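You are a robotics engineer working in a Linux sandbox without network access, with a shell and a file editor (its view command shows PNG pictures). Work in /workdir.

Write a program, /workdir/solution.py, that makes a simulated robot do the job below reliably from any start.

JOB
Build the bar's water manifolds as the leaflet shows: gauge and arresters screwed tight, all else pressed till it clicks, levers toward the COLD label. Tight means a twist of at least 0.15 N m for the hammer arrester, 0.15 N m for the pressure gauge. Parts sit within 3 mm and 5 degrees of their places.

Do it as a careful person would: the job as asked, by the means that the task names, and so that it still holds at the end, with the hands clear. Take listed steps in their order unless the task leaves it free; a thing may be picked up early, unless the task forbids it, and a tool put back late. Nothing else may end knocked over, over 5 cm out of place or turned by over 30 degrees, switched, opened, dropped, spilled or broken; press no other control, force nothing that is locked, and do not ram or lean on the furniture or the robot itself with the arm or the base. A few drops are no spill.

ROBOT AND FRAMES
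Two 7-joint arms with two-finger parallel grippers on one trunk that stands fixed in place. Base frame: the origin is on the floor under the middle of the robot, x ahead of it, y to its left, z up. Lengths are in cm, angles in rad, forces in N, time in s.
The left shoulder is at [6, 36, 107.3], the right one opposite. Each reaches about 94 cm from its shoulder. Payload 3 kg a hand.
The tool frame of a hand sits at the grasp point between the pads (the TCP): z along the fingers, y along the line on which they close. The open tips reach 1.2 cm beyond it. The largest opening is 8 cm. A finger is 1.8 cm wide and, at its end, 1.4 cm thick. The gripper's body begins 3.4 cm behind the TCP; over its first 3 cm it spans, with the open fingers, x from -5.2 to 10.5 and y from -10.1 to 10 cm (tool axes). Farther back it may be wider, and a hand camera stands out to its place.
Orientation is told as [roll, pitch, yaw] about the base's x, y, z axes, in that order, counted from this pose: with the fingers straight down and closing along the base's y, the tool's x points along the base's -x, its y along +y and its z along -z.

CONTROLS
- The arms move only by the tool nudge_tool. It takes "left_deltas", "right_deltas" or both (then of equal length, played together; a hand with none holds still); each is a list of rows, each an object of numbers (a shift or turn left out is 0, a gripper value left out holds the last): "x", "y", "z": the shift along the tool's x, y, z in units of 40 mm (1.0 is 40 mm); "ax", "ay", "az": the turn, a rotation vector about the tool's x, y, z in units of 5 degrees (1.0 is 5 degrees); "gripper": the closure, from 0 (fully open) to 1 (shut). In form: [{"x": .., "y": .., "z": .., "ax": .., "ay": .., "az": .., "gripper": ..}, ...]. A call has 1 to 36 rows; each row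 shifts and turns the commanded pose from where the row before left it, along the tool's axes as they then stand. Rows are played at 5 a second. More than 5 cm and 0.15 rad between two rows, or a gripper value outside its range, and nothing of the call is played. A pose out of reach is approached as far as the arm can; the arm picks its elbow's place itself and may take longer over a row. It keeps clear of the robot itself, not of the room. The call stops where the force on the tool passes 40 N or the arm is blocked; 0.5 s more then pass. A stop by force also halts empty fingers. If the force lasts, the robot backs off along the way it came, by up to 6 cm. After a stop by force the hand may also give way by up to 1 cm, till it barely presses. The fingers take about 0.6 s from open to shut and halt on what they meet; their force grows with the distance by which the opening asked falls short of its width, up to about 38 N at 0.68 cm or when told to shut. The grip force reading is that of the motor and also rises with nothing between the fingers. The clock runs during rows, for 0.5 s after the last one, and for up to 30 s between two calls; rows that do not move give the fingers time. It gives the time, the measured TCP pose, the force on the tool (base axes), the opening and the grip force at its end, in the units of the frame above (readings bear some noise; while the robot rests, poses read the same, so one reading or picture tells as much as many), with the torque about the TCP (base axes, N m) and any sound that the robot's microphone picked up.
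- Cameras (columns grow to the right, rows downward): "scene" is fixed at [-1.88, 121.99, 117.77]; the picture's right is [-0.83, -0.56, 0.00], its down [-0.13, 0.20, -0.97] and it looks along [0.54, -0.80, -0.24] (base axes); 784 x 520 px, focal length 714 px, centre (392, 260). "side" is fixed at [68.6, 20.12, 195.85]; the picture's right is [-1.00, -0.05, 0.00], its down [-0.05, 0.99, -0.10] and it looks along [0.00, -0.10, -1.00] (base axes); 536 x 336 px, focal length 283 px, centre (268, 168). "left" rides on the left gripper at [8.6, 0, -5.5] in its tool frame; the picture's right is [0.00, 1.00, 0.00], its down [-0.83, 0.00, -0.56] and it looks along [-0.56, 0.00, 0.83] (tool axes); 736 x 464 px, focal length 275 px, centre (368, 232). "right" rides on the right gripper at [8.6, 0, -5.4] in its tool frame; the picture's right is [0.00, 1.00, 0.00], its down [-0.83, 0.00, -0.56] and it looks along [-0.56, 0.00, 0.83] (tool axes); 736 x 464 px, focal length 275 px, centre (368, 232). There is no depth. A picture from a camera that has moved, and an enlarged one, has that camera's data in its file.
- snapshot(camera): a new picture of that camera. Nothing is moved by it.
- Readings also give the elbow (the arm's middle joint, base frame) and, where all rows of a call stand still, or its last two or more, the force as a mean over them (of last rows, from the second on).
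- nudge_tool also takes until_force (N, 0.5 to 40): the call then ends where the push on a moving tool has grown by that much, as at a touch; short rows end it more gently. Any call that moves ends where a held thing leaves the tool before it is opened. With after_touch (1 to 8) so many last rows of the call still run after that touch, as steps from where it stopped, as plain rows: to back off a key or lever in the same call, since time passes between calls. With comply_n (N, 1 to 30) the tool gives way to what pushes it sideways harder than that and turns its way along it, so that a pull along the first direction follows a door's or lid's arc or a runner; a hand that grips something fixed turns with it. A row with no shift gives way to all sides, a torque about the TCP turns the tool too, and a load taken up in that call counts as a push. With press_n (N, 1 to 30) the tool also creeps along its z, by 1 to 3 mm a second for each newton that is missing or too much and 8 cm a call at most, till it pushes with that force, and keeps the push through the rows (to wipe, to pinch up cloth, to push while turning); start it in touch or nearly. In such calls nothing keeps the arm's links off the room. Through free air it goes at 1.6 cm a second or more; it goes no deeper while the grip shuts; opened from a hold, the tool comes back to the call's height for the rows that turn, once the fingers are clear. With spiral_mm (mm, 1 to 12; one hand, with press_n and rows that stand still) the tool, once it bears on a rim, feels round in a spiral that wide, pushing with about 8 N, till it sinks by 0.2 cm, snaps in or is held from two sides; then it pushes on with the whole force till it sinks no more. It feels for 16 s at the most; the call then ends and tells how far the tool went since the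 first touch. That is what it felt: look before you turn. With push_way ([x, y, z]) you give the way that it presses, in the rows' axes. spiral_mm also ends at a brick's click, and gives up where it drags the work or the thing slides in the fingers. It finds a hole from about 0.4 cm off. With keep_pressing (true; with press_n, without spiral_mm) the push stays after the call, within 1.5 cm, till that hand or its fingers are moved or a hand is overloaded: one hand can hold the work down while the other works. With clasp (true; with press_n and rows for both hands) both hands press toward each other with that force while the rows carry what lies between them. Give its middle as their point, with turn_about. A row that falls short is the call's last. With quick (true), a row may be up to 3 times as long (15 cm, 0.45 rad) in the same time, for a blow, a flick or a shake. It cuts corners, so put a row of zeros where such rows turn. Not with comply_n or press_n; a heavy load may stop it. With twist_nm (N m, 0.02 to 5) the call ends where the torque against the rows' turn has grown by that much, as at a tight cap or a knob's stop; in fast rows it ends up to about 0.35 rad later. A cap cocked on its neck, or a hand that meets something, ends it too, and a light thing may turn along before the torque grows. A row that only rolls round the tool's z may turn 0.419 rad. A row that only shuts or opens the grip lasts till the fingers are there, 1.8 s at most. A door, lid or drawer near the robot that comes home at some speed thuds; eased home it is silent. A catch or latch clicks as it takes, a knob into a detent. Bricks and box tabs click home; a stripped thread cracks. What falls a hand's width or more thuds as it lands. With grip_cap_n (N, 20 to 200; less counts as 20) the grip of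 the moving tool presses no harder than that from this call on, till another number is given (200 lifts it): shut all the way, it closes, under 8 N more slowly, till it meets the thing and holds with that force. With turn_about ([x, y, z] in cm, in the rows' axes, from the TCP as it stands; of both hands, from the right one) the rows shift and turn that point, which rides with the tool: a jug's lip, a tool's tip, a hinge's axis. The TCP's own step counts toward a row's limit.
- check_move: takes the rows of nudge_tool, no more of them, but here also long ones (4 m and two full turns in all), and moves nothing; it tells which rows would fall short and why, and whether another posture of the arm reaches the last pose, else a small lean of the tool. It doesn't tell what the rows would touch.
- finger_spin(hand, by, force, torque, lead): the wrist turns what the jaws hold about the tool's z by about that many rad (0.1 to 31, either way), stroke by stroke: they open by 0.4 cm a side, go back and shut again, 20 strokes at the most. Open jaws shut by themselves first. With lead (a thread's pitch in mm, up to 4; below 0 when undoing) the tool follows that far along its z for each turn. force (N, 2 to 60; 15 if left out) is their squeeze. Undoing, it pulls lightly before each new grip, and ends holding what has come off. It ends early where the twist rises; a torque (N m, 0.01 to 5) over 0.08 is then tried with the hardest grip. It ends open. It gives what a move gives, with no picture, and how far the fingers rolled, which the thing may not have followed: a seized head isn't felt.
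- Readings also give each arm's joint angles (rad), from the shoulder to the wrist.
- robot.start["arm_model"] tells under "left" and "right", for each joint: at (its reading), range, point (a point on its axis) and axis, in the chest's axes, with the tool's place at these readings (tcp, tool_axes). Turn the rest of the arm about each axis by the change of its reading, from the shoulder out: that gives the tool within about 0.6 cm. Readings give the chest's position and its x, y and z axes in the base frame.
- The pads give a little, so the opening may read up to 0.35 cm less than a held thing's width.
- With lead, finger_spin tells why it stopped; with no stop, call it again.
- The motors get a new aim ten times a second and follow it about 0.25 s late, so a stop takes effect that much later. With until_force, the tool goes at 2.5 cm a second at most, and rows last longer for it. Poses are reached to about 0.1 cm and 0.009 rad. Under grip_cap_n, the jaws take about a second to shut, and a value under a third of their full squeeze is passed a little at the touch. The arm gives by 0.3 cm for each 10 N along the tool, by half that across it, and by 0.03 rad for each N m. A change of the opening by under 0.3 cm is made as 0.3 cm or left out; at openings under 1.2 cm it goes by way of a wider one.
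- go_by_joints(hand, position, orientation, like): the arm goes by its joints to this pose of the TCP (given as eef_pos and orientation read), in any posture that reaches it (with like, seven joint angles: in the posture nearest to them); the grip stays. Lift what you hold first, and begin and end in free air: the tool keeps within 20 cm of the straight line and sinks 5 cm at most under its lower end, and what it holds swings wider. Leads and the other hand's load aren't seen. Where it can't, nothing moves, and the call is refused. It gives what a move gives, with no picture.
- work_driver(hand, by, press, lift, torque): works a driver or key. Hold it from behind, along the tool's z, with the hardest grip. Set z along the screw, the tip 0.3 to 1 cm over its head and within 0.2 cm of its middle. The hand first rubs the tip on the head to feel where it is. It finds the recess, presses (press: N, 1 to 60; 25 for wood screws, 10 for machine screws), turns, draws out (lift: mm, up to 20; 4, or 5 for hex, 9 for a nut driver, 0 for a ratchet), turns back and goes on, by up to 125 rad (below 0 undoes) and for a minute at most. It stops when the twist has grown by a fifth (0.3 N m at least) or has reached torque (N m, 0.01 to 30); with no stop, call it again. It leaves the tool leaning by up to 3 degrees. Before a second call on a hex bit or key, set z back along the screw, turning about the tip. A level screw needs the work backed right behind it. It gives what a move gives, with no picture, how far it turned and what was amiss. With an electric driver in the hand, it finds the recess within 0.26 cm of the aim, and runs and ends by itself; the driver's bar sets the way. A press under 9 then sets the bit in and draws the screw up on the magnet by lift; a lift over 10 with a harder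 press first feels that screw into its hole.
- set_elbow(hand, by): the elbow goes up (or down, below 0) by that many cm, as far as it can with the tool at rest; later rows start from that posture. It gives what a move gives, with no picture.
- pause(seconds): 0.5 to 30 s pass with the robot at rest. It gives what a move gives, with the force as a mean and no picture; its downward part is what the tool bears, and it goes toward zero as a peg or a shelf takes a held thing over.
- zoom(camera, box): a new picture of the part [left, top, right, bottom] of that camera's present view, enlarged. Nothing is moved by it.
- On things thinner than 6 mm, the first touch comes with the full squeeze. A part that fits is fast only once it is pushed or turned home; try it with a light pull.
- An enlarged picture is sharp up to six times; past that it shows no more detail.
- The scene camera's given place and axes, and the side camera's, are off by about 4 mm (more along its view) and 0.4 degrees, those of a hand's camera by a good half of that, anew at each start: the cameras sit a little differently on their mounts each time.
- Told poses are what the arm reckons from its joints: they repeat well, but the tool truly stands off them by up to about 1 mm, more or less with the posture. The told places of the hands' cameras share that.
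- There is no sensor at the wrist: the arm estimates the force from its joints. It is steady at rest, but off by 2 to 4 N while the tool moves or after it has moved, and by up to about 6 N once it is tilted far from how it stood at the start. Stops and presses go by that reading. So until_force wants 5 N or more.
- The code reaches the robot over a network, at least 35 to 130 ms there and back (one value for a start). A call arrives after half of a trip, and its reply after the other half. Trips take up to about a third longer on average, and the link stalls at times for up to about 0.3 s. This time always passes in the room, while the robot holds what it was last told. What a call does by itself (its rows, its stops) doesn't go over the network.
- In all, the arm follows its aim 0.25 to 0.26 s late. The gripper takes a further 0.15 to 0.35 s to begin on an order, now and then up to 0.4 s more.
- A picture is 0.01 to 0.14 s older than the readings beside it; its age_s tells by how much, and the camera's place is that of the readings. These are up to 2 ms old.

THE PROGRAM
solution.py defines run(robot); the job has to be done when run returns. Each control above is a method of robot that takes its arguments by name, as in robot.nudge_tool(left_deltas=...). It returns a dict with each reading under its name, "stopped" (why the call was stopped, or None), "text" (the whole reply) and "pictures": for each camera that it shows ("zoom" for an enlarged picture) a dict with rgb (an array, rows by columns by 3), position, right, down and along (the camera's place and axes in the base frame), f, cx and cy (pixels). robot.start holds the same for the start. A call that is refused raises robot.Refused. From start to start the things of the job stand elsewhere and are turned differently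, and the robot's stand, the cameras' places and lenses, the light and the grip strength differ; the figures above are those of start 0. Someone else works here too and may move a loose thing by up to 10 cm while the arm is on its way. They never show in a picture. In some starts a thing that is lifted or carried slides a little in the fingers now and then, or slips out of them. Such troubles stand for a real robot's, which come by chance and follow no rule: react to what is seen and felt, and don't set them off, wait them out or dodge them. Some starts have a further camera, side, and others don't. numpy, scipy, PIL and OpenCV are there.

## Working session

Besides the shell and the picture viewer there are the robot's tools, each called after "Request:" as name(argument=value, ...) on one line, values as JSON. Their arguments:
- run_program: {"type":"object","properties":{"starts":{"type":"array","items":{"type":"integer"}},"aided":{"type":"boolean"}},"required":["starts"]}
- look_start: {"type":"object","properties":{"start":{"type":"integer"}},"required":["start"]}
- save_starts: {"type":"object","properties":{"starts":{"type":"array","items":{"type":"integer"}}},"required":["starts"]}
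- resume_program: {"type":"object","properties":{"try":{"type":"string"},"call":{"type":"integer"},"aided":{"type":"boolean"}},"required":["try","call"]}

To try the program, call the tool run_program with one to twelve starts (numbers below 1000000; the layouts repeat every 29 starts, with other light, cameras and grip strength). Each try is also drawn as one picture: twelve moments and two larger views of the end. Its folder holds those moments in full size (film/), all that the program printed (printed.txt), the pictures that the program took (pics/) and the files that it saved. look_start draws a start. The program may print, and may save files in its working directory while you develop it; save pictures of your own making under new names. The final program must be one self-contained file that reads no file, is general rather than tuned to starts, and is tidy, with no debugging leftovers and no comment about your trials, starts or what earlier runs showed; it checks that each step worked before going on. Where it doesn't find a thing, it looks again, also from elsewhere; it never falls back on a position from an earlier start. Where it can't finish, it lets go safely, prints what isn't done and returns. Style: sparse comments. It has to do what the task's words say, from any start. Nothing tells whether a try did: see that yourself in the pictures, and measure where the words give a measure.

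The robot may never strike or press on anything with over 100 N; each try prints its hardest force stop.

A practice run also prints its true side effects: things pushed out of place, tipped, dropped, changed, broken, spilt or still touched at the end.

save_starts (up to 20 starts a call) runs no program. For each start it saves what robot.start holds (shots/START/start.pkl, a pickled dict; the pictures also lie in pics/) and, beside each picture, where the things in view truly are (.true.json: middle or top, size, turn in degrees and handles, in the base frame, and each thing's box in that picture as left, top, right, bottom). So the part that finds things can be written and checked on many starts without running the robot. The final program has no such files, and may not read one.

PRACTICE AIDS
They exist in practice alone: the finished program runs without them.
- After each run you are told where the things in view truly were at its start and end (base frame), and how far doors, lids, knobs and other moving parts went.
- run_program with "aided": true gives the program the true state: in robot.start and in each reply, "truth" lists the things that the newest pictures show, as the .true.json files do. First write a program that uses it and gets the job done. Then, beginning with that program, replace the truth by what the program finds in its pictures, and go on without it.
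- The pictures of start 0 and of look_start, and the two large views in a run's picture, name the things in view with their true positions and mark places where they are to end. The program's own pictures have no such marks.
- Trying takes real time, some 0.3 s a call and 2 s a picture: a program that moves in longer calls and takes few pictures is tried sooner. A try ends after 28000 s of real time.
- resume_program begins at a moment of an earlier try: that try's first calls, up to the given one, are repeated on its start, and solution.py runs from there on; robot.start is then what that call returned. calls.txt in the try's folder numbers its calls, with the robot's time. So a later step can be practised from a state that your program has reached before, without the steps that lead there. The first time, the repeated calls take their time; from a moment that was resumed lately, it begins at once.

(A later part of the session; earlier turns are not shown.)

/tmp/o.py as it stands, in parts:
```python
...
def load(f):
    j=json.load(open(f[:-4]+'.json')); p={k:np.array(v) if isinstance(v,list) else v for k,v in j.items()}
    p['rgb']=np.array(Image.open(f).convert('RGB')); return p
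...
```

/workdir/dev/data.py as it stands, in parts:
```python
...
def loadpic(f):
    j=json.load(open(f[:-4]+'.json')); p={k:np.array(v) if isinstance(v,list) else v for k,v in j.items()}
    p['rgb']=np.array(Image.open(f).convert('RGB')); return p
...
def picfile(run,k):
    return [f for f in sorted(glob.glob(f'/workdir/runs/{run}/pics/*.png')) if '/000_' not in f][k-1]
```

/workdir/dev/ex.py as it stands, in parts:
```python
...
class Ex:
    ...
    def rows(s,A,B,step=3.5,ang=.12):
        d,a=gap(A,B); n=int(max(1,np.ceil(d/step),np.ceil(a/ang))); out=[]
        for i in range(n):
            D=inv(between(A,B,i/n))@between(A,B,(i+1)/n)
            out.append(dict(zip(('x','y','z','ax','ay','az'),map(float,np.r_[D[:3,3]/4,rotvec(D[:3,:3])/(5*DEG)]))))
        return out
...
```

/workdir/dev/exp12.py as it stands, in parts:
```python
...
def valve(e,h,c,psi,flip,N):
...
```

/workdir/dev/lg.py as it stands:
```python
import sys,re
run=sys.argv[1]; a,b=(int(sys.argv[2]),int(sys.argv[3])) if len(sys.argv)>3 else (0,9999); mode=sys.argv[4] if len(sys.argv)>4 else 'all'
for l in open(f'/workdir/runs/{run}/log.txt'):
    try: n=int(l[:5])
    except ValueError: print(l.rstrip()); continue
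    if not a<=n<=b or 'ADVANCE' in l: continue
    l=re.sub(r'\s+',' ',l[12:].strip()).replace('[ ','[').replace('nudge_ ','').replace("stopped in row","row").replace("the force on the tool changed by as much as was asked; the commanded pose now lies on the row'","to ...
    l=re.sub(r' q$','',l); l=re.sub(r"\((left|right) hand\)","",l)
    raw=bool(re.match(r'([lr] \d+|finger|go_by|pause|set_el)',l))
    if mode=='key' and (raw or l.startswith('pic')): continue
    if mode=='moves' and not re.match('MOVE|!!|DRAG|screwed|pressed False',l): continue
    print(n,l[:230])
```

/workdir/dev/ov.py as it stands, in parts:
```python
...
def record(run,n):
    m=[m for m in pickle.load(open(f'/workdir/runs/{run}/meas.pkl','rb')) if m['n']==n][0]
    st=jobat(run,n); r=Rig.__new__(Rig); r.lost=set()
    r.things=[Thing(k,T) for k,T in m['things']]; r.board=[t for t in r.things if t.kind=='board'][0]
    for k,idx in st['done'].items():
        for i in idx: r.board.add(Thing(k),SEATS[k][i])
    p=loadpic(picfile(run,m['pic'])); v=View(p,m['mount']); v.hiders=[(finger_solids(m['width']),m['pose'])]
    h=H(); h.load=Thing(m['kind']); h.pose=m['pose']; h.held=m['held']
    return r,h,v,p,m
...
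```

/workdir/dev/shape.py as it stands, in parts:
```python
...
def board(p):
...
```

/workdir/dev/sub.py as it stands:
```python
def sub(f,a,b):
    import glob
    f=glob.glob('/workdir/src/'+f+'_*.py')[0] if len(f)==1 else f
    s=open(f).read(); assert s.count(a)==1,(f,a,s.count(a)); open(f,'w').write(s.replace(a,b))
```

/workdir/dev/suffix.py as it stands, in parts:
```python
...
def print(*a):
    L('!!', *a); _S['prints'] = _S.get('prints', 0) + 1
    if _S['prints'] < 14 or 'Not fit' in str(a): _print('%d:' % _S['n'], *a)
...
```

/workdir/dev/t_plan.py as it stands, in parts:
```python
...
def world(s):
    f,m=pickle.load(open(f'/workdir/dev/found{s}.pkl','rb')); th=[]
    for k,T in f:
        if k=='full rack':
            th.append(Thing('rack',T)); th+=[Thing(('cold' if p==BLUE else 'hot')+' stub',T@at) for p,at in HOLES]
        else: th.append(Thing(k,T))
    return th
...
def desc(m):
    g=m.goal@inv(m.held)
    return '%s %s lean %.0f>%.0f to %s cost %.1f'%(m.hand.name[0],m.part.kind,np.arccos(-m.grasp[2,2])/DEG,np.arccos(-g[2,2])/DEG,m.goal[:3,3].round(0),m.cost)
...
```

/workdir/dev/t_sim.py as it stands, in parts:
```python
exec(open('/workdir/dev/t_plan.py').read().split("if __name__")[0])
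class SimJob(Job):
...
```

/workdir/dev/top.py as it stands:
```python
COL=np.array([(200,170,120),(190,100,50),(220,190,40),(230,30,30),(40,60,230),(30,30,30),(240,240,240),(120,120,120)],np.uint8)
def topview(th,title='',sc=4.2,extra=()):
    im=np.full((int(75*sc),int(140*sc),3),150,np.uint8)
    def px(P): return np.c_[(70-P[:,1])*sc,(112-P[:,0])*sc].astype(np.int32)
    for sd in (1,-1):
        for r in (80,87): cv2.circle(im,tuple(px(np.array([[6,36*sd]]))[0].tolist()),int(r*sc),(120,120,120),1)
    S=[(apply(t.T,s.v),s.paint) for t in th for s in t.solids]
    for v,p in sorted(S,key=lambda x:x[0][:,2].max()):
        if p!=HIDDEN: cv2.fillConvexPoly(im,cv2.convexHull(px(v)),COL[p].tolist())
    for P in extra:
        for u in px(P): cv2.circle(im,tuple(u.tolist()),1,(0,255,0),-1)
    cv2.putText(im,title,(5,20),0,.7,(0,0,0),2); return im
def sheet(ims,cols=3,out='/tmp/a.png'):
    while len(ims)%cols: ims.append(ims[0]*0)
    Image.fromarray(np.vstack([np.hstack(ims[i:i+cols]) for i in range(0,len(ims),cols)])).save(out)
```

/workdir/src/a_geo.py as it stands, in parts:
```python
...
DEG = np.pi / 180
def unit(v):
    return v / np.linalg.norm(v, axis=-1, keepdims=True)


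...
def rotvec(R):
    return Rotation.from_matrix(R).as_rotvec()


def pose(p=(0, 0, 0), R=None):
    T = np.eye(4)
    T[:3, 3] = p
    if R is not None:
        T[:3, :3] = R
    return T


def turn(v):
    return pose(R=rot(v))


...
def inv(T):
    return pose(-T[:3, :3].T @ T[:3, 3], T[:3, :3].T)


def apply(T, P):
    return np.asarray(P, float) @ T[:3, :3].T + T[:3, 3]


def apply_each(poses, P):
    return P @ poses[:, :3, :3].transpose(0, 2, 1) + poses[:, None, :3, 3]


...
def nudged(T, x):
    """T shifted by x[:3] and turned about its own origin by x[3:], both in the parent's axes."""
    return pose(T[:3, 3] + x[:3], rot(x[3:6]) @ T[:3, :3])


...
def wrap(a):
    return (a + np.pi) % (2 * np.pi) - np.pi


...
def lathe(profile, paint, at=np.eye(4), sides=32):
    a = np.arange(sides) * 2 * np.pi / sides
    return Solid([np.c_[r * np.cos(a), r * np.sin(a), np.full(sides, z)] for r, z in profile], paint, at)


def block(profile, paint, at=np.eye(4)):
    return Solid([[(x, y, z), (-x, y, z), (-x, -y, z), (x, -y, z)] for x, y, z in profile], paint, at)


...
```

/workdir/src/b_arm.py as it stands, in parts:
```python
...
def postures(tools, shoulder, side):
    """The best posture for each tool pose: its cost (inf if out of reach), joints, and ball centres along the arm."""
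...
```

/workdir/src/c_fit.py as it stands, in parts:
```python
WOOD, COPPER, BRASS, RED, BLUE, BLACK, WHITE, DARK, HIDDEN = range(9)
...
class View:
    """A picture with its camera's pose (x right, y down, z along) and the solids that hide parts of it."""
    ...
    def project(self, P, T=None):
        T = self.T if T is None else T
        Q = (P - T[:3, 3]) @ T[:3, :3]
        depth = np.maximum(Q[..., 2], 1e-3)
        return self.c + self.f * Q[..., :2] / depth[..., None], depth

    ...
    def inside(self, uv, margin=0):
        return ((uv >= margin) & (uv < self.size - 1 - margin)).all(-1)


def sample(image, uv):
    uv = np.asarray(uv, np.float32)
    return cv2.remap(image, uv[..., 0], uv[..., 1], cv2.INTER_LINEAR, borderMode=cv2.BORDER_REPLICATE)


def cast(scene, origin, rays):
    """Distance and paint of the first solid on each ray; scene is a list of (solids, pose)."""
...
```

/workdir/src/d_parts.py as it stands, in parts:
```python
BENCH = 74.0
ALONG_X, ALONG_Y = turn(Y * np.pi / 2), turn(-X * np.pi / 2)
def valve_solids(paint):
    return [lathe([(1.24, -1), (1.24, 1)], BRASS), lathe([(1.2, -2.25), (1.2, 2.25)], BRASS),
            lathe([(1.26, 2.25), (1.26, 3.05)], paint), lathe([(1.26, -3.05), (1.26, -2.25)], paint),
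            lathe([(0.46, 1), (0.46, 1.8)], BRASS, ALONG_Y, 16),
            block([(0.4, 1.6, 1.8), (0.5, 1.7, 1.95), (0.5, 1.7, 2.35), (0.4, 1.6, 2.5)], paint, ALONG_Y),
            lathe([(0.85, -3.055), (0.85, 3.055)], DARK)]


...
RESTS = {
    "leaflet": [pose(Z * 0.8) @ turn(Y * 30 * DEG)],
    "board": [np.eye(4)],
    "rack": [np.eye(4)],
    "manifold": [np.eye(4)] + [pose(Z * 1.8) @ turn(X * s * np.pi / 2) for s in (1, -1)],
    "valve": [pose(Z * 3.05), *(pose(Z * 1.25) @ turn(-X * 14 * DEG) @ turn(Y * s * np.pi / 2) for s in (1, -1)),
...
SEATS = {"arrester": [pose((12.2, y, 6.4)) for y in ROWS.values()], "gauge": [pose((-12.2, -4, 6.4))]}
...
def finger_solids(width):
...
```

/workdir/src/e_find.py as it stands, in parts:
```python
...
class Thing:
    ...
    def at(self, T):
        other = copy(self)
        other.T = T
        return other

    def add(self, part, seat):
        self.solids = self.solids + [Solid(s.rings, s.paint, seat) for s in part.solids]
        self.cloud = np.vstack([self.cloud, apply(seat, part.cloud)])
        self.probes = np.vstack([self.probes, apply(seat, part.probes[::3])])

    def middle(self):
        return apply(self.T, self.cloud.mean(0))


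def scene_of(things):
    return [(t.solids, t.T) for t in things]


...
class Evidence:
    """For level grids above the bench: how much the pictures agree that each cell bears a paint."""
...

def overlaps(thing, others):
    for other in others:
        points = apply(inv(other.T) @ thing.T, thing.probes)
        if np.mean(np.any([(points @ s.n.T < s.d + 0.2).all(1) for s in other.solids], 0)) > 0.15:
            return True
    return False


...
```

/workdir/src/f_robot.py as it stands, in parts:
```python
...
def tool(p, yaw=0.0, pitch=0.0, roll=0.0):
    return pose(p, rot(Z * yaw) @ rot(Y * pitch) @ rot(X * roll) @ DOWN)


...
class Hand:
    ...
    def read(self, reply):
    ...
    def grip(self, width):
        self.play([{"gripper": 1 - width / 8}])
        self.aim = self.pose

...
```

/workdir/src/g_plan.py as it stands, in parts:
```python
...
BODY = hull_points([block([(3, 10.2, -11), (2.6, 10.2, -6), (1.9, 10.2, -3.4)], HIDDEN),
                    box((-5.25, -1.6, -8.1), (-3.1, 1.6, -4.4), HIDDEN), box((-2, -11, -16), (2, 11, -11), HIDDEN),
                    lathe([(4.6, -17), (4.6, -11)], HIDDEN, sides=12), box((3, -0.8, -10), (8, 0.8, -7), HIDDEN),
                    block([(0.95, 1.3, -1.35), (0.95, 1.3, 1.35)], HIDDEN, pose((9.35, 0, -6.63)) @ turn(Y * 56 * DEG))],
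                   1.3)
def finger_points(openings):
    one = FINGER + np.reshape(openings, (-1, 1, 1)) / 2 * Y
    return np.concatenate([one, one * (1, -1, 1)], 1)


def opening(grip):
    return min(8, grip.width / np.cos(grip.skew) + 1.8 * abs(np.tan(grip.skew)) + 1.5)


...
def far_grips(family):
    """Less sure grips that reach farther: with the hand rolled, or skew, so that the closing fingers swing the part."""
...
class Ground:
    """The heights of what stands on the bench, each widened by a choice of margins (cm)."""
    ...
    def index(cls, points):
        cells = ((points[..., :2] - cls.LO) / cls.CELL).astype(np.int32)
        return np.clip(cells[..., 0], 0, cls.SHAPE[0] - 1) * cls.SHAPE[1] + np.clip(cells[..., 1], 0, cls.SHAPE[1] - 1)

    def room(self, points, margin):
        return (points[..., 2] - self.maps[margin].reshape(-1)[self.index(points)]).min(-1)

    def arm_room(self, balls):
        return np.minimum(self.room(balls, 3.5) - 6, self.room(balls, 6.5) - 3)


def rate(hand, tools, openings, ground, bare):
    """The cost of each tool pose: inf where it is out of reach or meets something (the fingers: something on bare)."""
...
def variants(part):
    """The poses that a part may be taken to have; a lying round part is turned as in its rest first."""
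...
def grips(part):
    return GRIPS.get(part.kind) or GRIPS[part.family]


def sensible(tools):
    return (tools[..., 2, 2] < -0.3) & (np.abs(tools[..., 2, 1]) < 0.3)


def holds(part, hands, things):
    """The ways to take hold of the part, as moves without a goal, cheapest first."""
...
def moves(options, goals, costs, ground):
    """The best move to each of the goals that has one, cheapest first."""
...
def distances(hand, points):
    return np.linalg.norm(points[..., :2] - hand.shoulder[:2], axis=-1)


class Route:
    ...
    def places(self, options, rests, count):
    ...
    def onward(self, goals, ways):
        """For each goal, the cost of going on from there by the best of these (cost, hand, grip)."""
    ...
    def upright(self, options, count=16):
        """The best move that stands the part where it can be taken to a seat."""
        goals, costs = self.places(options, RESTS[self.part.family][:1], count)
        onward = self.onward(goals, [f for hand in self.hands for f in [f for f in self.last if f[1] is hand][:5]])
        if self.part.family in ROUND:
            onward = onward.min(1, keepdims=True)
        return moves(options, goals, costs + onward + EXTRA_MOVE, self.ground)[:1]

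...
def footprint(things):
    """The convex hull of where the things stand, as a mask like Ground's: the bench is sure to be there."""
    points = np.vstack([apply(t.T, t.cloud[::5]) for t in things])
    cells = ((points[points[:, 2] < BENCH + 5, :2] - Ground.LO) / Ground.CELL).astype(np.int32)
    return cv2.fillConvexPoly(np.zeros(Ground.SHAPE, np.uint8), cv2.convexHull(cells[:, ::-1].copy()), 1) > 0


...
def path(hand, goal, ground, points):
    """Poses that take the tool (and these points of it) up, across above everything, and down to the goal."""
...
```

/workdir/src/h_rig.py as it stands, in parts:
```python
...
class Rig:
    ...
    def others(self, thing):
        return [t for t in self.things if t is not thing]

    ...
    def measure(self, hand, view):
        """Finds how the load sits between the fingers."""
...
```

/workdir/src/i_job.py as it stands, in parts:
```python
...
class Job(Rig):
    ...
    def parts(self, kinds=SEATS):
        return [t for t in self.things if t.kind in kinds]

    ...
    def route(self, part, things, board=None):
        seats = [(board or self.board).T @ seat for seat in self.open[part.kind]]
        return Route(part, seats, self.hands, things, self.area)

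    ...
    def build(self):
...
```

View /tmp/a.png

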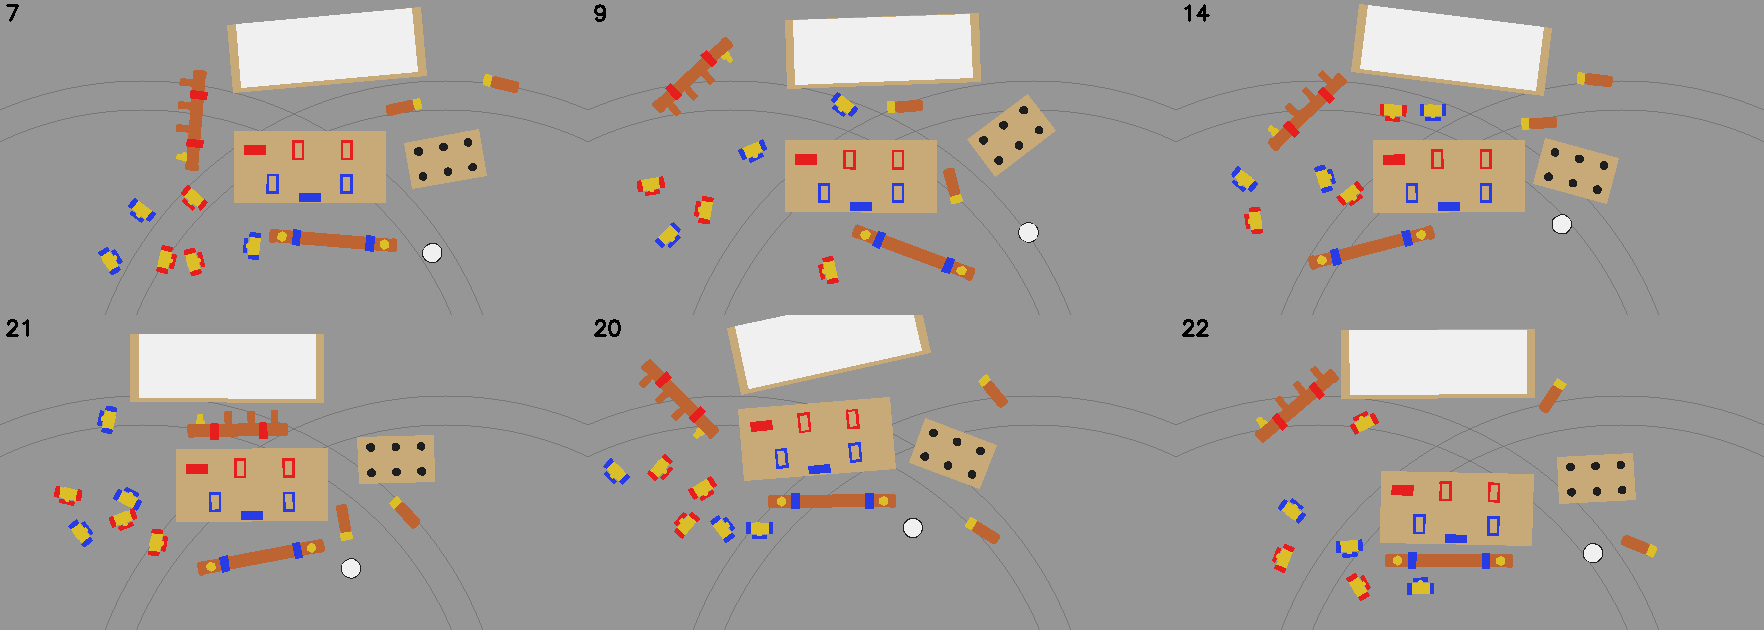

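```bash
cd /workdir; cat > dev/why.py <<'E'
import sys
_a=sys.argv[1:]; sys.argv=sys.argv[:1]
exec(open('/workdir/dev/t_sim.py').read()); exec(open('/workdir/dev/top.py').read())
class Stop(Exception): pass
def why(j,part,n=6):
    things=j.others(part); bare,ground=Ground(things),Ground(things+[part]); rows=[]
    for poses, some in (variants(part), grips(part)), (variants(part)[:1], far_grips(part.family)):
        for T,g in product(poses,some):
            G=nudged(T@g.tool,np.r_[0,0,0,Z*g.skew])
            if not sensible(T@g.tool): continue
            for h in j.hands:
                c,q,b=postures(G[None],h.shoulder,h.side)
                if c[0]<np.inf:
                    r=[bare.room(apply(G,finger_points([opening(g)])[0]),.25)-.1,ground.room(apply(G,BODY),.75)-.45,ground.arm_room(b)[0]-.5]
                    rows.append((min(r),h.name[0],'lean %.0f roll %.0f skew %.0f w %.1f strain %.1f'%(np.arccos(-G[2,2])/DEG,np.arcsin(G[2,1])/DEG,g.skew/DEG,g.width,c[0]),G[:3,3].round(1),np.round(r,1)))
    print(' ',part.kind,part.middle(),'dist',[round(float(distances(h,part.middle())),1) for h in j.hands],'reachable grips',len(rows))
    for r in sorted(rows,key=lambda r:-r[0])[:n]: print('    ',*r[1:])
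def load_state(f):
    st=pickle.load(open(f,'rb')); j=SimJob(0); j.n=0
    j.things=[Thing(k,T) for k,T,_ in st['things']]
    j.leaflet,j.board,j.rack=(next(t for t in j.things if t.kind==k) for k in ('leaflet','board','rack'))
    j.area=np.unpackbits(st['area'])[:Ground.SHAPE[0]*Ground.SHAPE[1]].reshape(Ground.SHAPE)>0
    for k,idx in st['done'].items():
        for i in idx: j.board.add(Thing(k),SEATS[k][i])
        j.open[k]=[s for i,s in enumerate(SEATS[k]) if i not in idx]
    return j
if __name__=='__main__':
  ims=[]
  for s in _a:
    j=SimJob(int(s)) if s.isdigit() else load_state(s); j.n=0
    def ub(parts):
        print(s,j.log)
        for p in parts: why(j,p)
        raise Stop
    j.unblock=ub
    try: j.build()
    except Stop: pass
    ims.append(topview(j.things,s[-20:]))
  sheet(ims,3)
E
ls runs/023_start6/state_* | tail -30 | tr '\n' ' '; python dev/lg.py 023_start6 0 999 moves | tail -32 | uniq -f1 | cut -c1-160; python dev/why.py 7 9 14 21
```

```text
runs/023_start6/state_105.pkl runs/023_start6/state_119.pkl runs/023_start6/state_131.pkl runs/023_start6/state_145.pkl runs/023_start6/state_157.pkl runs/023_start6/state_169.pkl runs/023_start6/state_181.pkl runs/023_start6/state_196.pkl runs/023_start6/state_211.pkl runs/023_start6/state_227.pkl runs/023_start6/state_239.pkl runs/023_start6/state_255.pkl runs/023_start6/state_267.pkl runs/023_start6/state_284.pkl runs/023_start6/state_296.pkl runs/023_start6/state_31.pkl runs/023_start6/state_312.pkl runs/023_start6/state_324.pkl runs/023_start6/state_340.pkl runs/023_start6/state_349.pkl runs/023_start6/state_365.pkl runs/023_start6/state_386.pkl runs/023_start6/state_388.pkl runs/023_start6/state_390.pkl runs/023_start6/state_392.pkl runs/023_start6/state_52.pkl runs/023_start6/state_66.pkl runs/023_start6/state_81.pkl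 runs/023_start6/state_96.pkl 255 MOVE left hot valve [53.02 34.24 75.18] -> [56. 34.27 77.05] lean 42>48 skew 0 cost 3.1
267 MOVE left hot valve [56.09 34.17 77.05] -> [71.73 0.55 83.38] lean 0>0 skew 0 cost 0.2
284 MOVE left hot valve [47.62 1.7 75.18] -> [58. 22.27 77.05] lean 42>48 skew 0 cost 4.1
296 MOVE left hot valve [57.99 22.15 77.05] -> [71.51 -4.9 83.38] lean 0>0 skew 0 cost 0.7
312 MOVE left cold valve [84.34 28.11 75.18] -> [61.93 22.26 77.05] lean 36>54 skew 0 cost 3.9
324 MOVE left cold valve [62.01 22.09 77.05] -> [63.3 -10.06 83.38] lean 0>0 skew 0 cost 0.9
340 MOVE left hot valve [52.55 12.9 75.18] -> [51.77 6.13 75.25] lean 0>0 skew 0 cost 5.6
347 !! the hot valve slipped out of the left hand
353 MOVE left hot valve [47.82 18.2 75.18] -> [51.93 18.26 77.05] lean 42>48 skew 0 cost 4.1
365 MOVE right hot valve [52.01 18.14 77.05] -> [71.3 -10.41 83.38] lean 0>0 skew 0 cost 0.9
379 pressed False height -0.02
380 !! the hot valve has to go the other way round
386 !! no way to go on with cold valve or hot valve
394 !! Not fitted: 3 x cold stub, 1 x hot valve, 3 x hot stub
7 ['r:aa/ 25>70 up 9.8', 'l:hm 30>60 up 6.0', 'l:cv 0>0 lay 5.9', 'DRAG [-8.  2.]']
  arrester [ 92.09 -49.14  75.28] dist [121.1, 87.1] reachable grips 8
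     r lean 50 roll 0 skew -50 w 2.5 strain 4.3 [ 91.9 -49.8  75.6] [ 0.1 -0.   1.7]
     r lean 50 roll 0 skew -50 w 2.5 strain 4.4 [ 92.2 -48.5  75.6] [ 0.1 -2.5  1.4]
     r lean 50 roll -0 skew -50 w 2.5 strain 4.3 [ 92.2 -48.5  75.6] [ 0.1 -3.1  1.4]
     r lean 50 roll -0 skew -50 w 2.5 strain 4.3 [ 91.9 -49.8  75.6] [ 0.1 -3.1  1.4]
     r lean 60 roll 0 skew -50 w 2.5 strain 4.7 [ 92.2 -48.5  75.6] [ 0.1 -1.3 -4.6]
     r lean 60 roll 0 skew -50 w 2.5 strain 4.6 [ 91.9 -49.8  75.6] [ 0.1 -1.2 -4.6]
9 ['l:cv= 40>40 lay 12.8', 'l:hm 48>42 up 5.5', 'l:hm 12>12 FIT 0.4', 'DRAG [-8. -2.]', 'r:aa~-50 30>60 up 13.3']
  arrester [ 67.63 -16.88  75.28] dist [81.2, 64.5] reachable grips 1809
     r lean 15 roll -15 skew 0 w 2.5 strain 0.2 [ 64.7 -17.9  76.2] [-0.1  0.7 10.7]
     r lean 18 roll 15 skew 0 w 2.5 strain 0.1 [ 65.8 -17.6  76.3] [-0.2 -0.1  5.6]
     r lean 18 roll -15 skew 0 w 2.5 strain 0.2 [ 65.8 -17.6  76.3] [-0.2 -0.2 12.4]
     r lean 25 roll 15 skew 0 w 2.5 strain 0.2 [ 67.1 -17.3  76.4] [-0.3 -0.1 10.2]
     r lean 25 roll -15 skew 0 w 2.5 strain 0.2 [ 67.1 -17.3  76.4] [-0.3 -0.2 10. ]
     r lean 18 roll -15 skew 0 w 2.5 strain 0.2 [ 67.1 -17.3  76.3] [-0.3 -0.3 10.5]
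14 ['r:aa/ 13>13 lay 7.5', 'l:cv= 30>30 lay 9.3', 'l:hv= 20>20 lay 7.1', 'l:hm 15>15 lay 9.8', 'r:hm 30>60 up 5.3', 'l:hm 12>12 FIT 0.8', 'l:hv= 0>0 lay 8.0', 'DRAG [-12.   2.]']
  arrester [ 93.03 -29.56  75.28] dist [109.0, 87.3] reachable grips 9
     r lean 40 roll -0 skew -50 w 2.5 strain 4.6 [ 93.  -30.2  75.7] [ 0.1 -1.3 -1.7]
     r lean 50 roll 0 skew -50 w 2.5 strain 4.3 [ 93.1 -28.9  75.6] [-0.4 -0.6 -6.9]
     r lean 50 roll 0 skew -50 w 2.5 strain 4.0 [ 93.  -30.2  75.6] [ 0.1 -0.6 -6.9]
     r lean 60 roll 0 skew -50 w 2.5 strain 4.5 [ 93.  -30.2  75.6] [ 0.1 -1.4 -7.1]
     r lean 50 roll -0 skew -50 w 2.5 strain 3.8 [ 93.  -30.2  75.6] [ 0.1 -3.1 -7.2]
     r lean 50 roll -0 skew -50 w 2.5 strain 4.1 [ 93.1 -28.9  75.6] [-0.4 -3.1 -7.5]
  arrester [ 84.   -24.    75.28] dist [98.4, 78.9] reachable grips 832
     r lean 15 roll 0 skew 0 w 2.5 strain 0.7 [ 86.7 -24.   75.6] [0.1 1.4 3.3]
     r lean 15 roll 0 skew 0 w 2.5 strain 0.0 [ 84.7 -24.   75.6] [0.1 1.1 3.3]
     r lean 0 roll 0 skew 0 w 2.5 strain 1.4 [ 82.9 -24.   75.4] [0.1 1.8 6.4]
     r lean 13 roll -8 skew 0 w 2.5 strain 3.0 [ 80.9 -24.1  76. ] [0.1 2.1 6.9]
     r lean 18 roll -15 skew 0 w 2.5 strain 2.7 [ 80.9 -24.3  76.3] [0.1 2.2 7.8]
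     r lean 0 roll -0 skew 0 w 2.5 strain 0.7 [ 82.1 -24.   75.4] [0.1 1.8 6.4]
21 []
  hot manifold [84.93 13.31 75.8 ] dist [82.1, 93.1] reachable grips 4
     l lean 24 roll -0 skew 0 w 3.9 strain 3.4 [84.3 18.9 75.8] [-1.4 -2.1  8.2]
     l lean 24 roll 0 skew 0 w 3.9 strain 3.4 [84.3 18.9 75.8] [-1.4 -2.3  8.2]
     l lean 36 roll -0 skew 0 w 3.9 strain 3.6 [84.3 18.9 75.8] [-1.4 -2.7  9.2]
     l lean 36 roll 0 skew 0 w 3.9 strain 3.6 [84.3 18.9 75.8] [-1.4 -3.   8.9]/workdir/dev/why.py:15: RuntimeWarning: invalid value encountered in arccos
  rows.append((min(r),h.name[0],'lean %.0f roll %.0f skew %.0f w %.1f strain %.1f'%(np.arccos(-G[2,2])/DEG,np.arcsin(G[2,1])/DEG,g.skew/DEG,g.width,c[0]),G[:3,3].round(1),np.round(r,1)))
```

```bash
cd /workdir; cat > /tmp/t4.py <<'E'
exec(open('/workdir/dev/ov.py').read().split("if __name__")[0])
_fit=fit
def fit(*a,**k):
    r=_fit(*a,**k); F.append(r); return r
for run in sorted(os.path.basename(os.path.dirname(f)) for f in glob.glob('/workdir/runs/*/meas.pkl')):
    for l in open(f'/workdir/runs/{run}/log.txt'):
        if 'in hand' in l and ',' in l.split('in hand')[1].split(']')[0]:
            n=int(l[:5]); F=[]; r,h,v,p,m=record(run,n); r.measure(h,v)
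            print(run[2:],n,m['kind'][-8:],'TRUE',l.split('tilt')[-1].strip()[:7],' | '.join('%.0f° %.2f %.2fx%d'%(rotvec((inv(m['pose'])@T@inv(m['held']))[:3,:3])[1]/DEG,np.linalg.norm((inv(m['pose'])@T@inv(m['held']))[:3,3]),q,c) for T,q,c in F[:4]))
E
python /tmp/t4.py
```

```text
2_start1 143 arrester TRUE 0/1 0° 0.12 0.59x92 | 1° 0.23 0.65x87 | 0° 0.10 0.67x91 | 13° 1.05 0.57x46
2_start1 155 arrester TRUE 0/1 0° 0.03 0.60x98 | -0° 0.03 0.65x96 | -3° 0.29 0.71x93 | 3° 0.27 0.63x101
2_start1 304 ot valve TRUE 1/1 -0° 0.02 0.65x171
2_start1 516 hot stub TRUE 2/2 -0° 0.04 0.24x55 | -3° 0.10 0.35x54 | -2° 1.42 0.70x64
2_start10 137 arrester TRUE 1/1 -0° 0.03 0.65x95
2_start10 151 arrester TRUE 0/1 0° 0.04 0.75x135
2_start10 166 arrester TRUE 0/3 -0° 0.07 0.63x105
2_start10 168 arrester TRUE 0/1 -0° 0.02 0.33x109 | -3° 0.07 0.67x104
2_start10 302 ld valve TRUE 0/1 -1° 0.06 0.80x182 | -1° 0.08 0.79x185 | -4° 0.13 0.80x180 | 3° 0.26 0.79x183
2_start15 158 arrester TRUE 0/4 0° 0.04 0.76x107
2_start15 160 arrester TRUE 0/1 -0° 0.03 0.36x107 | -5° 0.05 0.72x107
2_start2 222 arrester TRUE 0/3 -0° 0.06 0.50x89 | -1° 0.03 0.52x88 | -4° 0.36 0.56x90 | 4° 0.40 0.42x88
2_start2 224 arrester TRUE 0/1 -0° 0.02 0.33x92 | -4° 0.01 0.70x84
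2_start2 306 ld valve TRUE 1/9 0° 0.06 0.64x86 | 9° 0.12 0.90x68
2_start2 334 ld valve TRUE 1/9 -0° 0.06 0.60x87 | 9° 0.09 0.73x69 | -1° 0.23 0.66x91 | 18° 0.18 0.79x53
2_start2 377 ot valve TRUE 0/0 -0° 0.04 0.80x90 | -0° 0.05 0.80x93 | -0° 0.09 0.80x93 | 17° 0.16 0.74x56
3_start4 68 manifold TRUE 0/0 0° 0.05 0.77x458 | 0° 0.05 0.76x460 | -0° 0.08 0.73x460 | 1° 0.05 0.76x458
3_start4 414 ld valve TRUE 1/4 0° 0.09 0.61x85 | 3° 0.10 0.84x67
3_start5 52 manifold TRUE 1/1 -0° 0.35 0.53x455 | 1° 0.37 0.70x452
3_start5 115 arrester TRUE 0/1 -0° 0.04 0.58x36 | -1° 0.41 0.95x39
3_start5 206 ld valve TRUE 14/179 -0° 0.05 0.06x119 | 1° 0.17 0.06x128 | -15° 0.25 0.04x119 | 23° 0.72 0.17x157
3_start5 210 ld valve TRUE 16/180 0° 0.05 0.07x119 | 2° 0.13 0.07x124 | -18° 0.24 0.12x114 | 24° 0.55 0.15x153
3_start5 214 ld valve TRUE 19/180 -0° 0.08 0.11x118 | 4° 0.21 0.12x125 | -16° 0.16 0.09x123 | 24° 0.70 0.18x164
3_start5 266 ld valve TRUE 1/17 0° 0.11 0.69x79 | 3° 0.14 0.75x53 | -1° 0.29 0.74x75 | 18° 0.29 0.83x51
3_start5 286 ld valve TRUE 0/0 -0° 0.04 0.60x128 | 0° 0.03 0.60x125 | -1° 0.05 0.64x123 | 0° 0.04 0.63x124
3_start5 301 ot valve TRUE 1/16 -0° 0.03 0.87x80 | 5° 0.05 0.95x69 | 5° 0.10 0.88x70 | 16° 0.11 0.89x52
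3_start6 75 manifold TRUE 11/11 -0° 0.05 0.16x316 | -2° 0.33 0.24x310 | -7° 0.12 0.18x310 | 11° 0.18 0.70x314
3_start6 235 ld valve TRUE 2/1 0° 0.47 0.50x190 | 1° 0.50 0.80x185
3_start7 40 arrester TRUE 0/0 0° 0.14 0.70x72 | 1° 0.14 0.75x74 | -13° 0.19 0.25x81 | 23° 0.94 0.35x37
3_start7 154 gauge TRUE 154  46 -0° 0.07 0.61x113 | -0° 0.07 0.66x111 | -1° 0.08 0.68x111 | -0° 0.07 0.64x113
```

```bash
cd /workdir; python - <<'E'
exec(open('/workdir/dev/sub.py').read())
sub('d','''            lathe([(0.46, 1), (0.46, 1.8)], BRASS, ALONG_Y, 16),
            block([(0.4, 1.6, 1.8), (0.5, 1.7, 1.95), (0.5, 1.7, 2.35), (0.4, 1.6, 2.5)], paint, ALONG_Y),
            lathe([(0.85, -3.055), (0.85, 3.055)], DARK)]''','''            lathe([(0.85, -3.055), (0.85, 3.055)], DARK), lathe([(0.46, 1), (0.46, 1.8)], BRASS, ALONG_Y, 16),
            block([(0.4, 1.6, 1.8), (0.5, 1.7, 1.95), (0.5, 1.7, 2.35), (0.4, 1.6, 2.5)], paint, ALONG_Y)]''')
sub('e','''def overlaps(''','''def lever_turn(valve, views, others):
    """How far a valve has to be turned about its axis for the lever to be where the pictures show it."""
    angles, paint = wrap(np.arange(36) * 10 * DEG), valve.solids[-1].paint
    lever = np.array(list(product((-0.3, 0, 0.3), (1.95, 2.35), np.linspace(-1.5, 1.5, 9))))
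    points = apply_each(np.array([valve.T @ turn(Z * a) for a in angles]), lever)
    scene, gain = [(valve.solids[:-2], valve.T), *scene_of(others)], 0
    for view in views:
        uv, rays = view.project(points)[0], (points - view.T[:3, 3]).reshape(-1, 3)
        depth, behind = cast(scene + view.hiders, view.T[:3, 3], unit(rays))
        shown = ((np.linalg.norm(rays, axis=1) < depth) & (behind != paint)).reshape(36, -1) & view.inside(uv)
        gain = gain + np.mean(shown * (sample(view.like[paint], uv) / 255 - 0.4), 1) / len(views)
    gain = ndimage.gaussian_filter1d(gain, 1, mode="wrap")
    return angles[gain.argmax()] if gain.max() > gain[0] + 0.12 else 0


def overlaps(''')
E
cat > /tmp/t5.py <<'E'
exec(open('/workdir/dev/ov.py').read().split("if __name__")[0])
src=open('/workdir/src/e_find.py').read(); i=src.index('def lever_turn'); exec(src[i:src.index('def overlaps')].replace('return angles[gain.argmax()] if','return gain,angles[gain.argmax()] if'))
for run in sorted(os.path.basename(os.path.dirname(f)) for f in glob.glob('/workdir/runs/*/meas.pkl')):
    out=[]
    for m in pickle.load(open(f'/workdir/runs/{run}/meas.pkl','rb')):
        if 'valve' in m['kind'] and abs(m['held'][2,2])>.95:
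            r,h,v,p,m=record(run,m['n']); g,a=lever_turn(h.load.at(h.pose@h.held),[v],r.things)
            out.append('%d%s %.2f/%.2f%s'%(m['n'],m['kind'][0],g[0],g.max(),' TURN %.0f'%(a/DEG) if a else ''))
    print(run,', '.join(out))
E
python /tmp/t5.py; python dev/why.py runs/023_start6/state_386.pkl 2>&1 | cut -c1-200; grep -h "slipped\|not where\|moved$" runs/02[1-3]*/log.txt
```

```text
022_start1 170h 0.33/0.33, 197h 0.40/0.40, 224c 0.34/0.34, 262c 0.43/0.43, 288c 0.33/0.33, 317h 0.32/0.32
022_start10 208c 0.36/0.36, 237h 0.32/0.32, 289h 0.33/0.33, 316c 0.41/0.41, 355h 0.32/0.32, 393c 0.32/0.32, 450c 0.41/0.41
022_start15 190c 0.33/0.33, 216h 0.30/0.30, 242h 0.43/0.43, 268c 0.44/0.44, 307c 0.32/0.32, 347h 0.33/0.33
022_start2 240h 0.36/0.36, 266h 0.34/0.34, 292c 0.37/0.37, 320c 0.43/0.50, 350c 0.43/0.43, 390h 0.35/0.35
023_start4 227h 0.31/0.31, 279c 0.33/0.33, 306c 0.40/0.40, 345h 0.42/0.42, 372h 0.42/0.42, 428c 0.32/0.32
023_start5 169c 0.33/0.33, 197c 0.42/0.42, 206c 0.53/0.56, 210c 0.53/0.57, 214c 0.53/0.56, 244c 0.42/0.42, 246c 0.43/0.44, 254c 0.43/0.43, 286c -0.30/-0.00 TURN -180, 318h -0.26/-0.00 TURN -180, 347h 0.42/0.42, 375h 0.30/0.30, 416c 0.30/0.30
023_start6 220c 0.34/0.34, 248c 0.44/0.46, 276h 0.32/0.32, 305h 0.42/0.44, 333c 0.33/0.33, 374h 0.42/0.42, 382h 0.42/0.42
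023_start7 
runs/023_start6/state_386.pkl []
  hot valve [52.1   2.01 77.05] dist [57.3, 59.7] reachable grips 570
     l lean 0 roll 0 skew 0 w 2.5 strain 0.0 [52.4  2.  79.4] [ 4.1  2.2 10.5]
     r lean 0 roll 0 skew 0 w 2.5 strain 0.0 [52.4  2.  79.4] [ 4.1  2.2 10.5]
     l lean 0 roll 0 skew 0 w 2.5 strain 0.0 [52.4  2.  79.4] [ 4.1  2.2 10.5]
     r lean 0 roll 0 skew 0 w 2.5 strain 0.0 [52.4  2.  79.4] [ 4.1  2.2 10.5]
     l lean 0 roll 0 skew 0 w 2.5 strain 0.0 [52.4  2.  79.4] [ 4.1  2.2 10.5]
     r lean 0 roll 0 skew 0 w 2.5 strain 0.0 [52.4  2.  79.4] [ 4.1  2.2 10.5]
 402 1207.9 !! the cold stub has been moved
 434 1268.5 !! the hot stub has been moved
 452 1306.9 !! the hot stub has been moved
 454 1310.5 !! the hot stub has been moved
 485 1375.8 !! the hot stub has been moved
 487 1382.5 !! the hot stub has been moved
 524 1466.6 !! the hot stub has been moved
 158  565.5 !! the arrester has been moved
 181  712.0 !! the cold valve slipped out of the left hand
 249  847.7 !! the cold valve slipped out of the left hand
 472 1307.0 !! the hot stub has been moved
 488 1337.6 !! the cold stub has been moved
 516 1396.5 !! the cold stub has been moved
 123  377.6 !! the arrester has been moved
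 115  377.4 !! the arrester has been moved
 117  380.1 !! the arrester has been moved
 124  393.2 !! the arrester slipped out of the right hand
 172  599.6 !! the arrester is not where it was
 214  677.5 !! the arrester has been moved
 449 1256.7 !! the cold stub has been moved
 108  250.5 !! the arrester slipped out of the right hand
 240  847.9 !! the cold valve slipped out of the left hand
 399 1143.5 !! the cold valve slipped out of the left hand
 274  949.0 !! the cold valve has been moved
 276  956.4 !! the cold valve has been moved
 278  959.9 !! the cold valve has been moved
 310 1027.2 !! the hot valve has been moved
 347 1054.2 !! the hot valve slipped out of the left hand
```

```bash
cd /workdir; cat > /tmp/t6.py <<'E'
import sys
exec(open('/workdir/dev/why.py').read().split("if __name__=='__main__':")[0])
j=load_state('runs/023_start6/state_386.pkl'); p=j.parts(['hot valve'])[0]; print(p.T)
o=j.holds(p,j.others(p)); r=j.route(p,j.others(p)); print(len(o),len(r.last),[(round(c,1),h.name) for c,h,g in r.last])
goals,costs=r.places(o,RESTS['valve'][1:3],10); print(goals.shape,goals[:,0,:3,3].round(0).tolist(),costs.min(1))
raising=[g for g in grips(p) if g.cost<.7 and -.7<g.tool[2,2]<-.45]
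on=r.onward(goals,[(g.cost,h,g) for h,g in product(j.hands,raising)]); print(len(raising),on.min(1))
ms=moves(o,goals,costs+on,r.ground); print(len(ms))
for m in ms[:4]:
    oo=holds(p.at(m.goal),j.hands,r.things); print(desc(m),len(oo),[desc(x) for x in r.upright(oo,8)],[desc(x) for x in r.upright(oo,16)])
sheet([topview(j.things)],1)
E
python /tmp/t6.py
```

```text
[[-0.   -1.    0.   52.37]
 [-1.    0.    0.    2.01]
 [-0.    0.   -1.   77.05]
 [ 0.    0.    0.    1.  ]]
86 10 [(np.float64(0.6), 'right'), (np.float64(0.6), 'right'), (np.float64(1.0), 'right'), (np.float64(1.0), 'right'), (np.float64(1.0), 'right'), (np.float64(4.1), 'left'), (np.float64(4.1), 'left'), (np.float64(4.4), 'left'), (np.float64(4.5), 'left'), (np.float64(4.5), 'left')]
(10, 48, 4, 4) [[52.0, 2.0, 75.0], [52.0, 8.0, 75.0], [52.0, 14.0, 75.0], [52.0, -4.0, 75.0], [54.0, 20.0, 75.0], [60.0, 22.0, 75.0], [66.0, 22.0, 75.0], [72.0, 22.0, 75.0], [60.0, 28.0, 75.0], [66.0, 28.0, 75.0]] [0.29 0.36 0.48 0.48 0.54 0.57 0.59 0.62 0.68 0.69]
20 [0.61 0.55 0.5  0.6  0.5  0.51 0.52 0.5  0.5  0.5 ]
0
```

```bash
cd /workdir; cat >> /tmp/t6.py <<'E'
G=goals.reshape(-1,4,4); C=(costs+on).ravel()
for m in o:
    if m.grip.cost==0.3:
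        tools=G@inv(m.held); i=sensible(tools); rr=rate(m.hand,tools[i],m.grip.width+1.5,r.ground,r.ground)
        print(m.hand.name,'%.0f %.1f'%(np.arccos(-m.grasp[2,2])/DEG,m.cost),m.grasp[:3,0],i.sum(),(rr<np.inf).sum(),(C[i]<np.inf).sum(),(rr+C[i]<np.inf).sum())
E
python /tmp/t6.py | tail -n +9
```

```text
(no output)
```

```bash
cd /workdir; cat > /tmp/t7.py <<'E'
exec(open('/workdir/dev/t_plan.py').read().split("if __name__")[0]); exec(open('/workdir/dev/top.py').read())
def views(s):
    d=[os.path.basename(x) for x in sorted(glob.glob(f'/workdir/runs/02[0-4]_start{s}'))][-1]
    out=[]
    for k in range(1,9):
        p=loadpic(picfile(d,k)); v=View(p); cam=inv(pose((8.6,0,-5.45),np.array([[0,1,0],[-.83,0,-.56],[-.56,0,.83]]).T))
        v.hiders=[(finger_solids(8),v.told@cam)]; out.append(v)
    return out
if __name__=='__main__':
  ims=[]
  for s in map(int,sys.argv[1:]):
    V=views(s); e=Evidence(V,(25,-90),(115,90),0.33)
    cells=np.moveaxis(np.indices(e.shape),0,2)*e.cell+e.lo; cells=np.dstack([cells,np.full(e.shape,BENCH)]).astype(np.float32); tot=0;cnt=1e-6
    for v,m in zip(V,e.open):
        uv,d=v.project(cells); w=sample(m,uv)*v.inside(uv)*np.clip(d,0,1)*(30/np.maximum(d,30))**4; tot=tot+w[...,None]*sample(v.rgb,uv); cnt=cnt+w
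    im=(tot/cnt[...,None]).astype(np.uint8)[::-1,::-1].copy(); cv2.putText(im,str(s),(5,20),0,.7,(0,255,0),2)
    A=footprint(world(s)); m=A.reshape(-1)[Ground.index(cells)][::-1,::-1].astype(np.uint8)
    cv2.drawContours(im,cv2.findContours(m,0,1)[0],-1,(0,255,0),1); ims.append(im)
  sheet(ims,3)
E
python /tmp/t7.py 14 7 9 21 24 28 19 26 4
```

```text
(no output)
```

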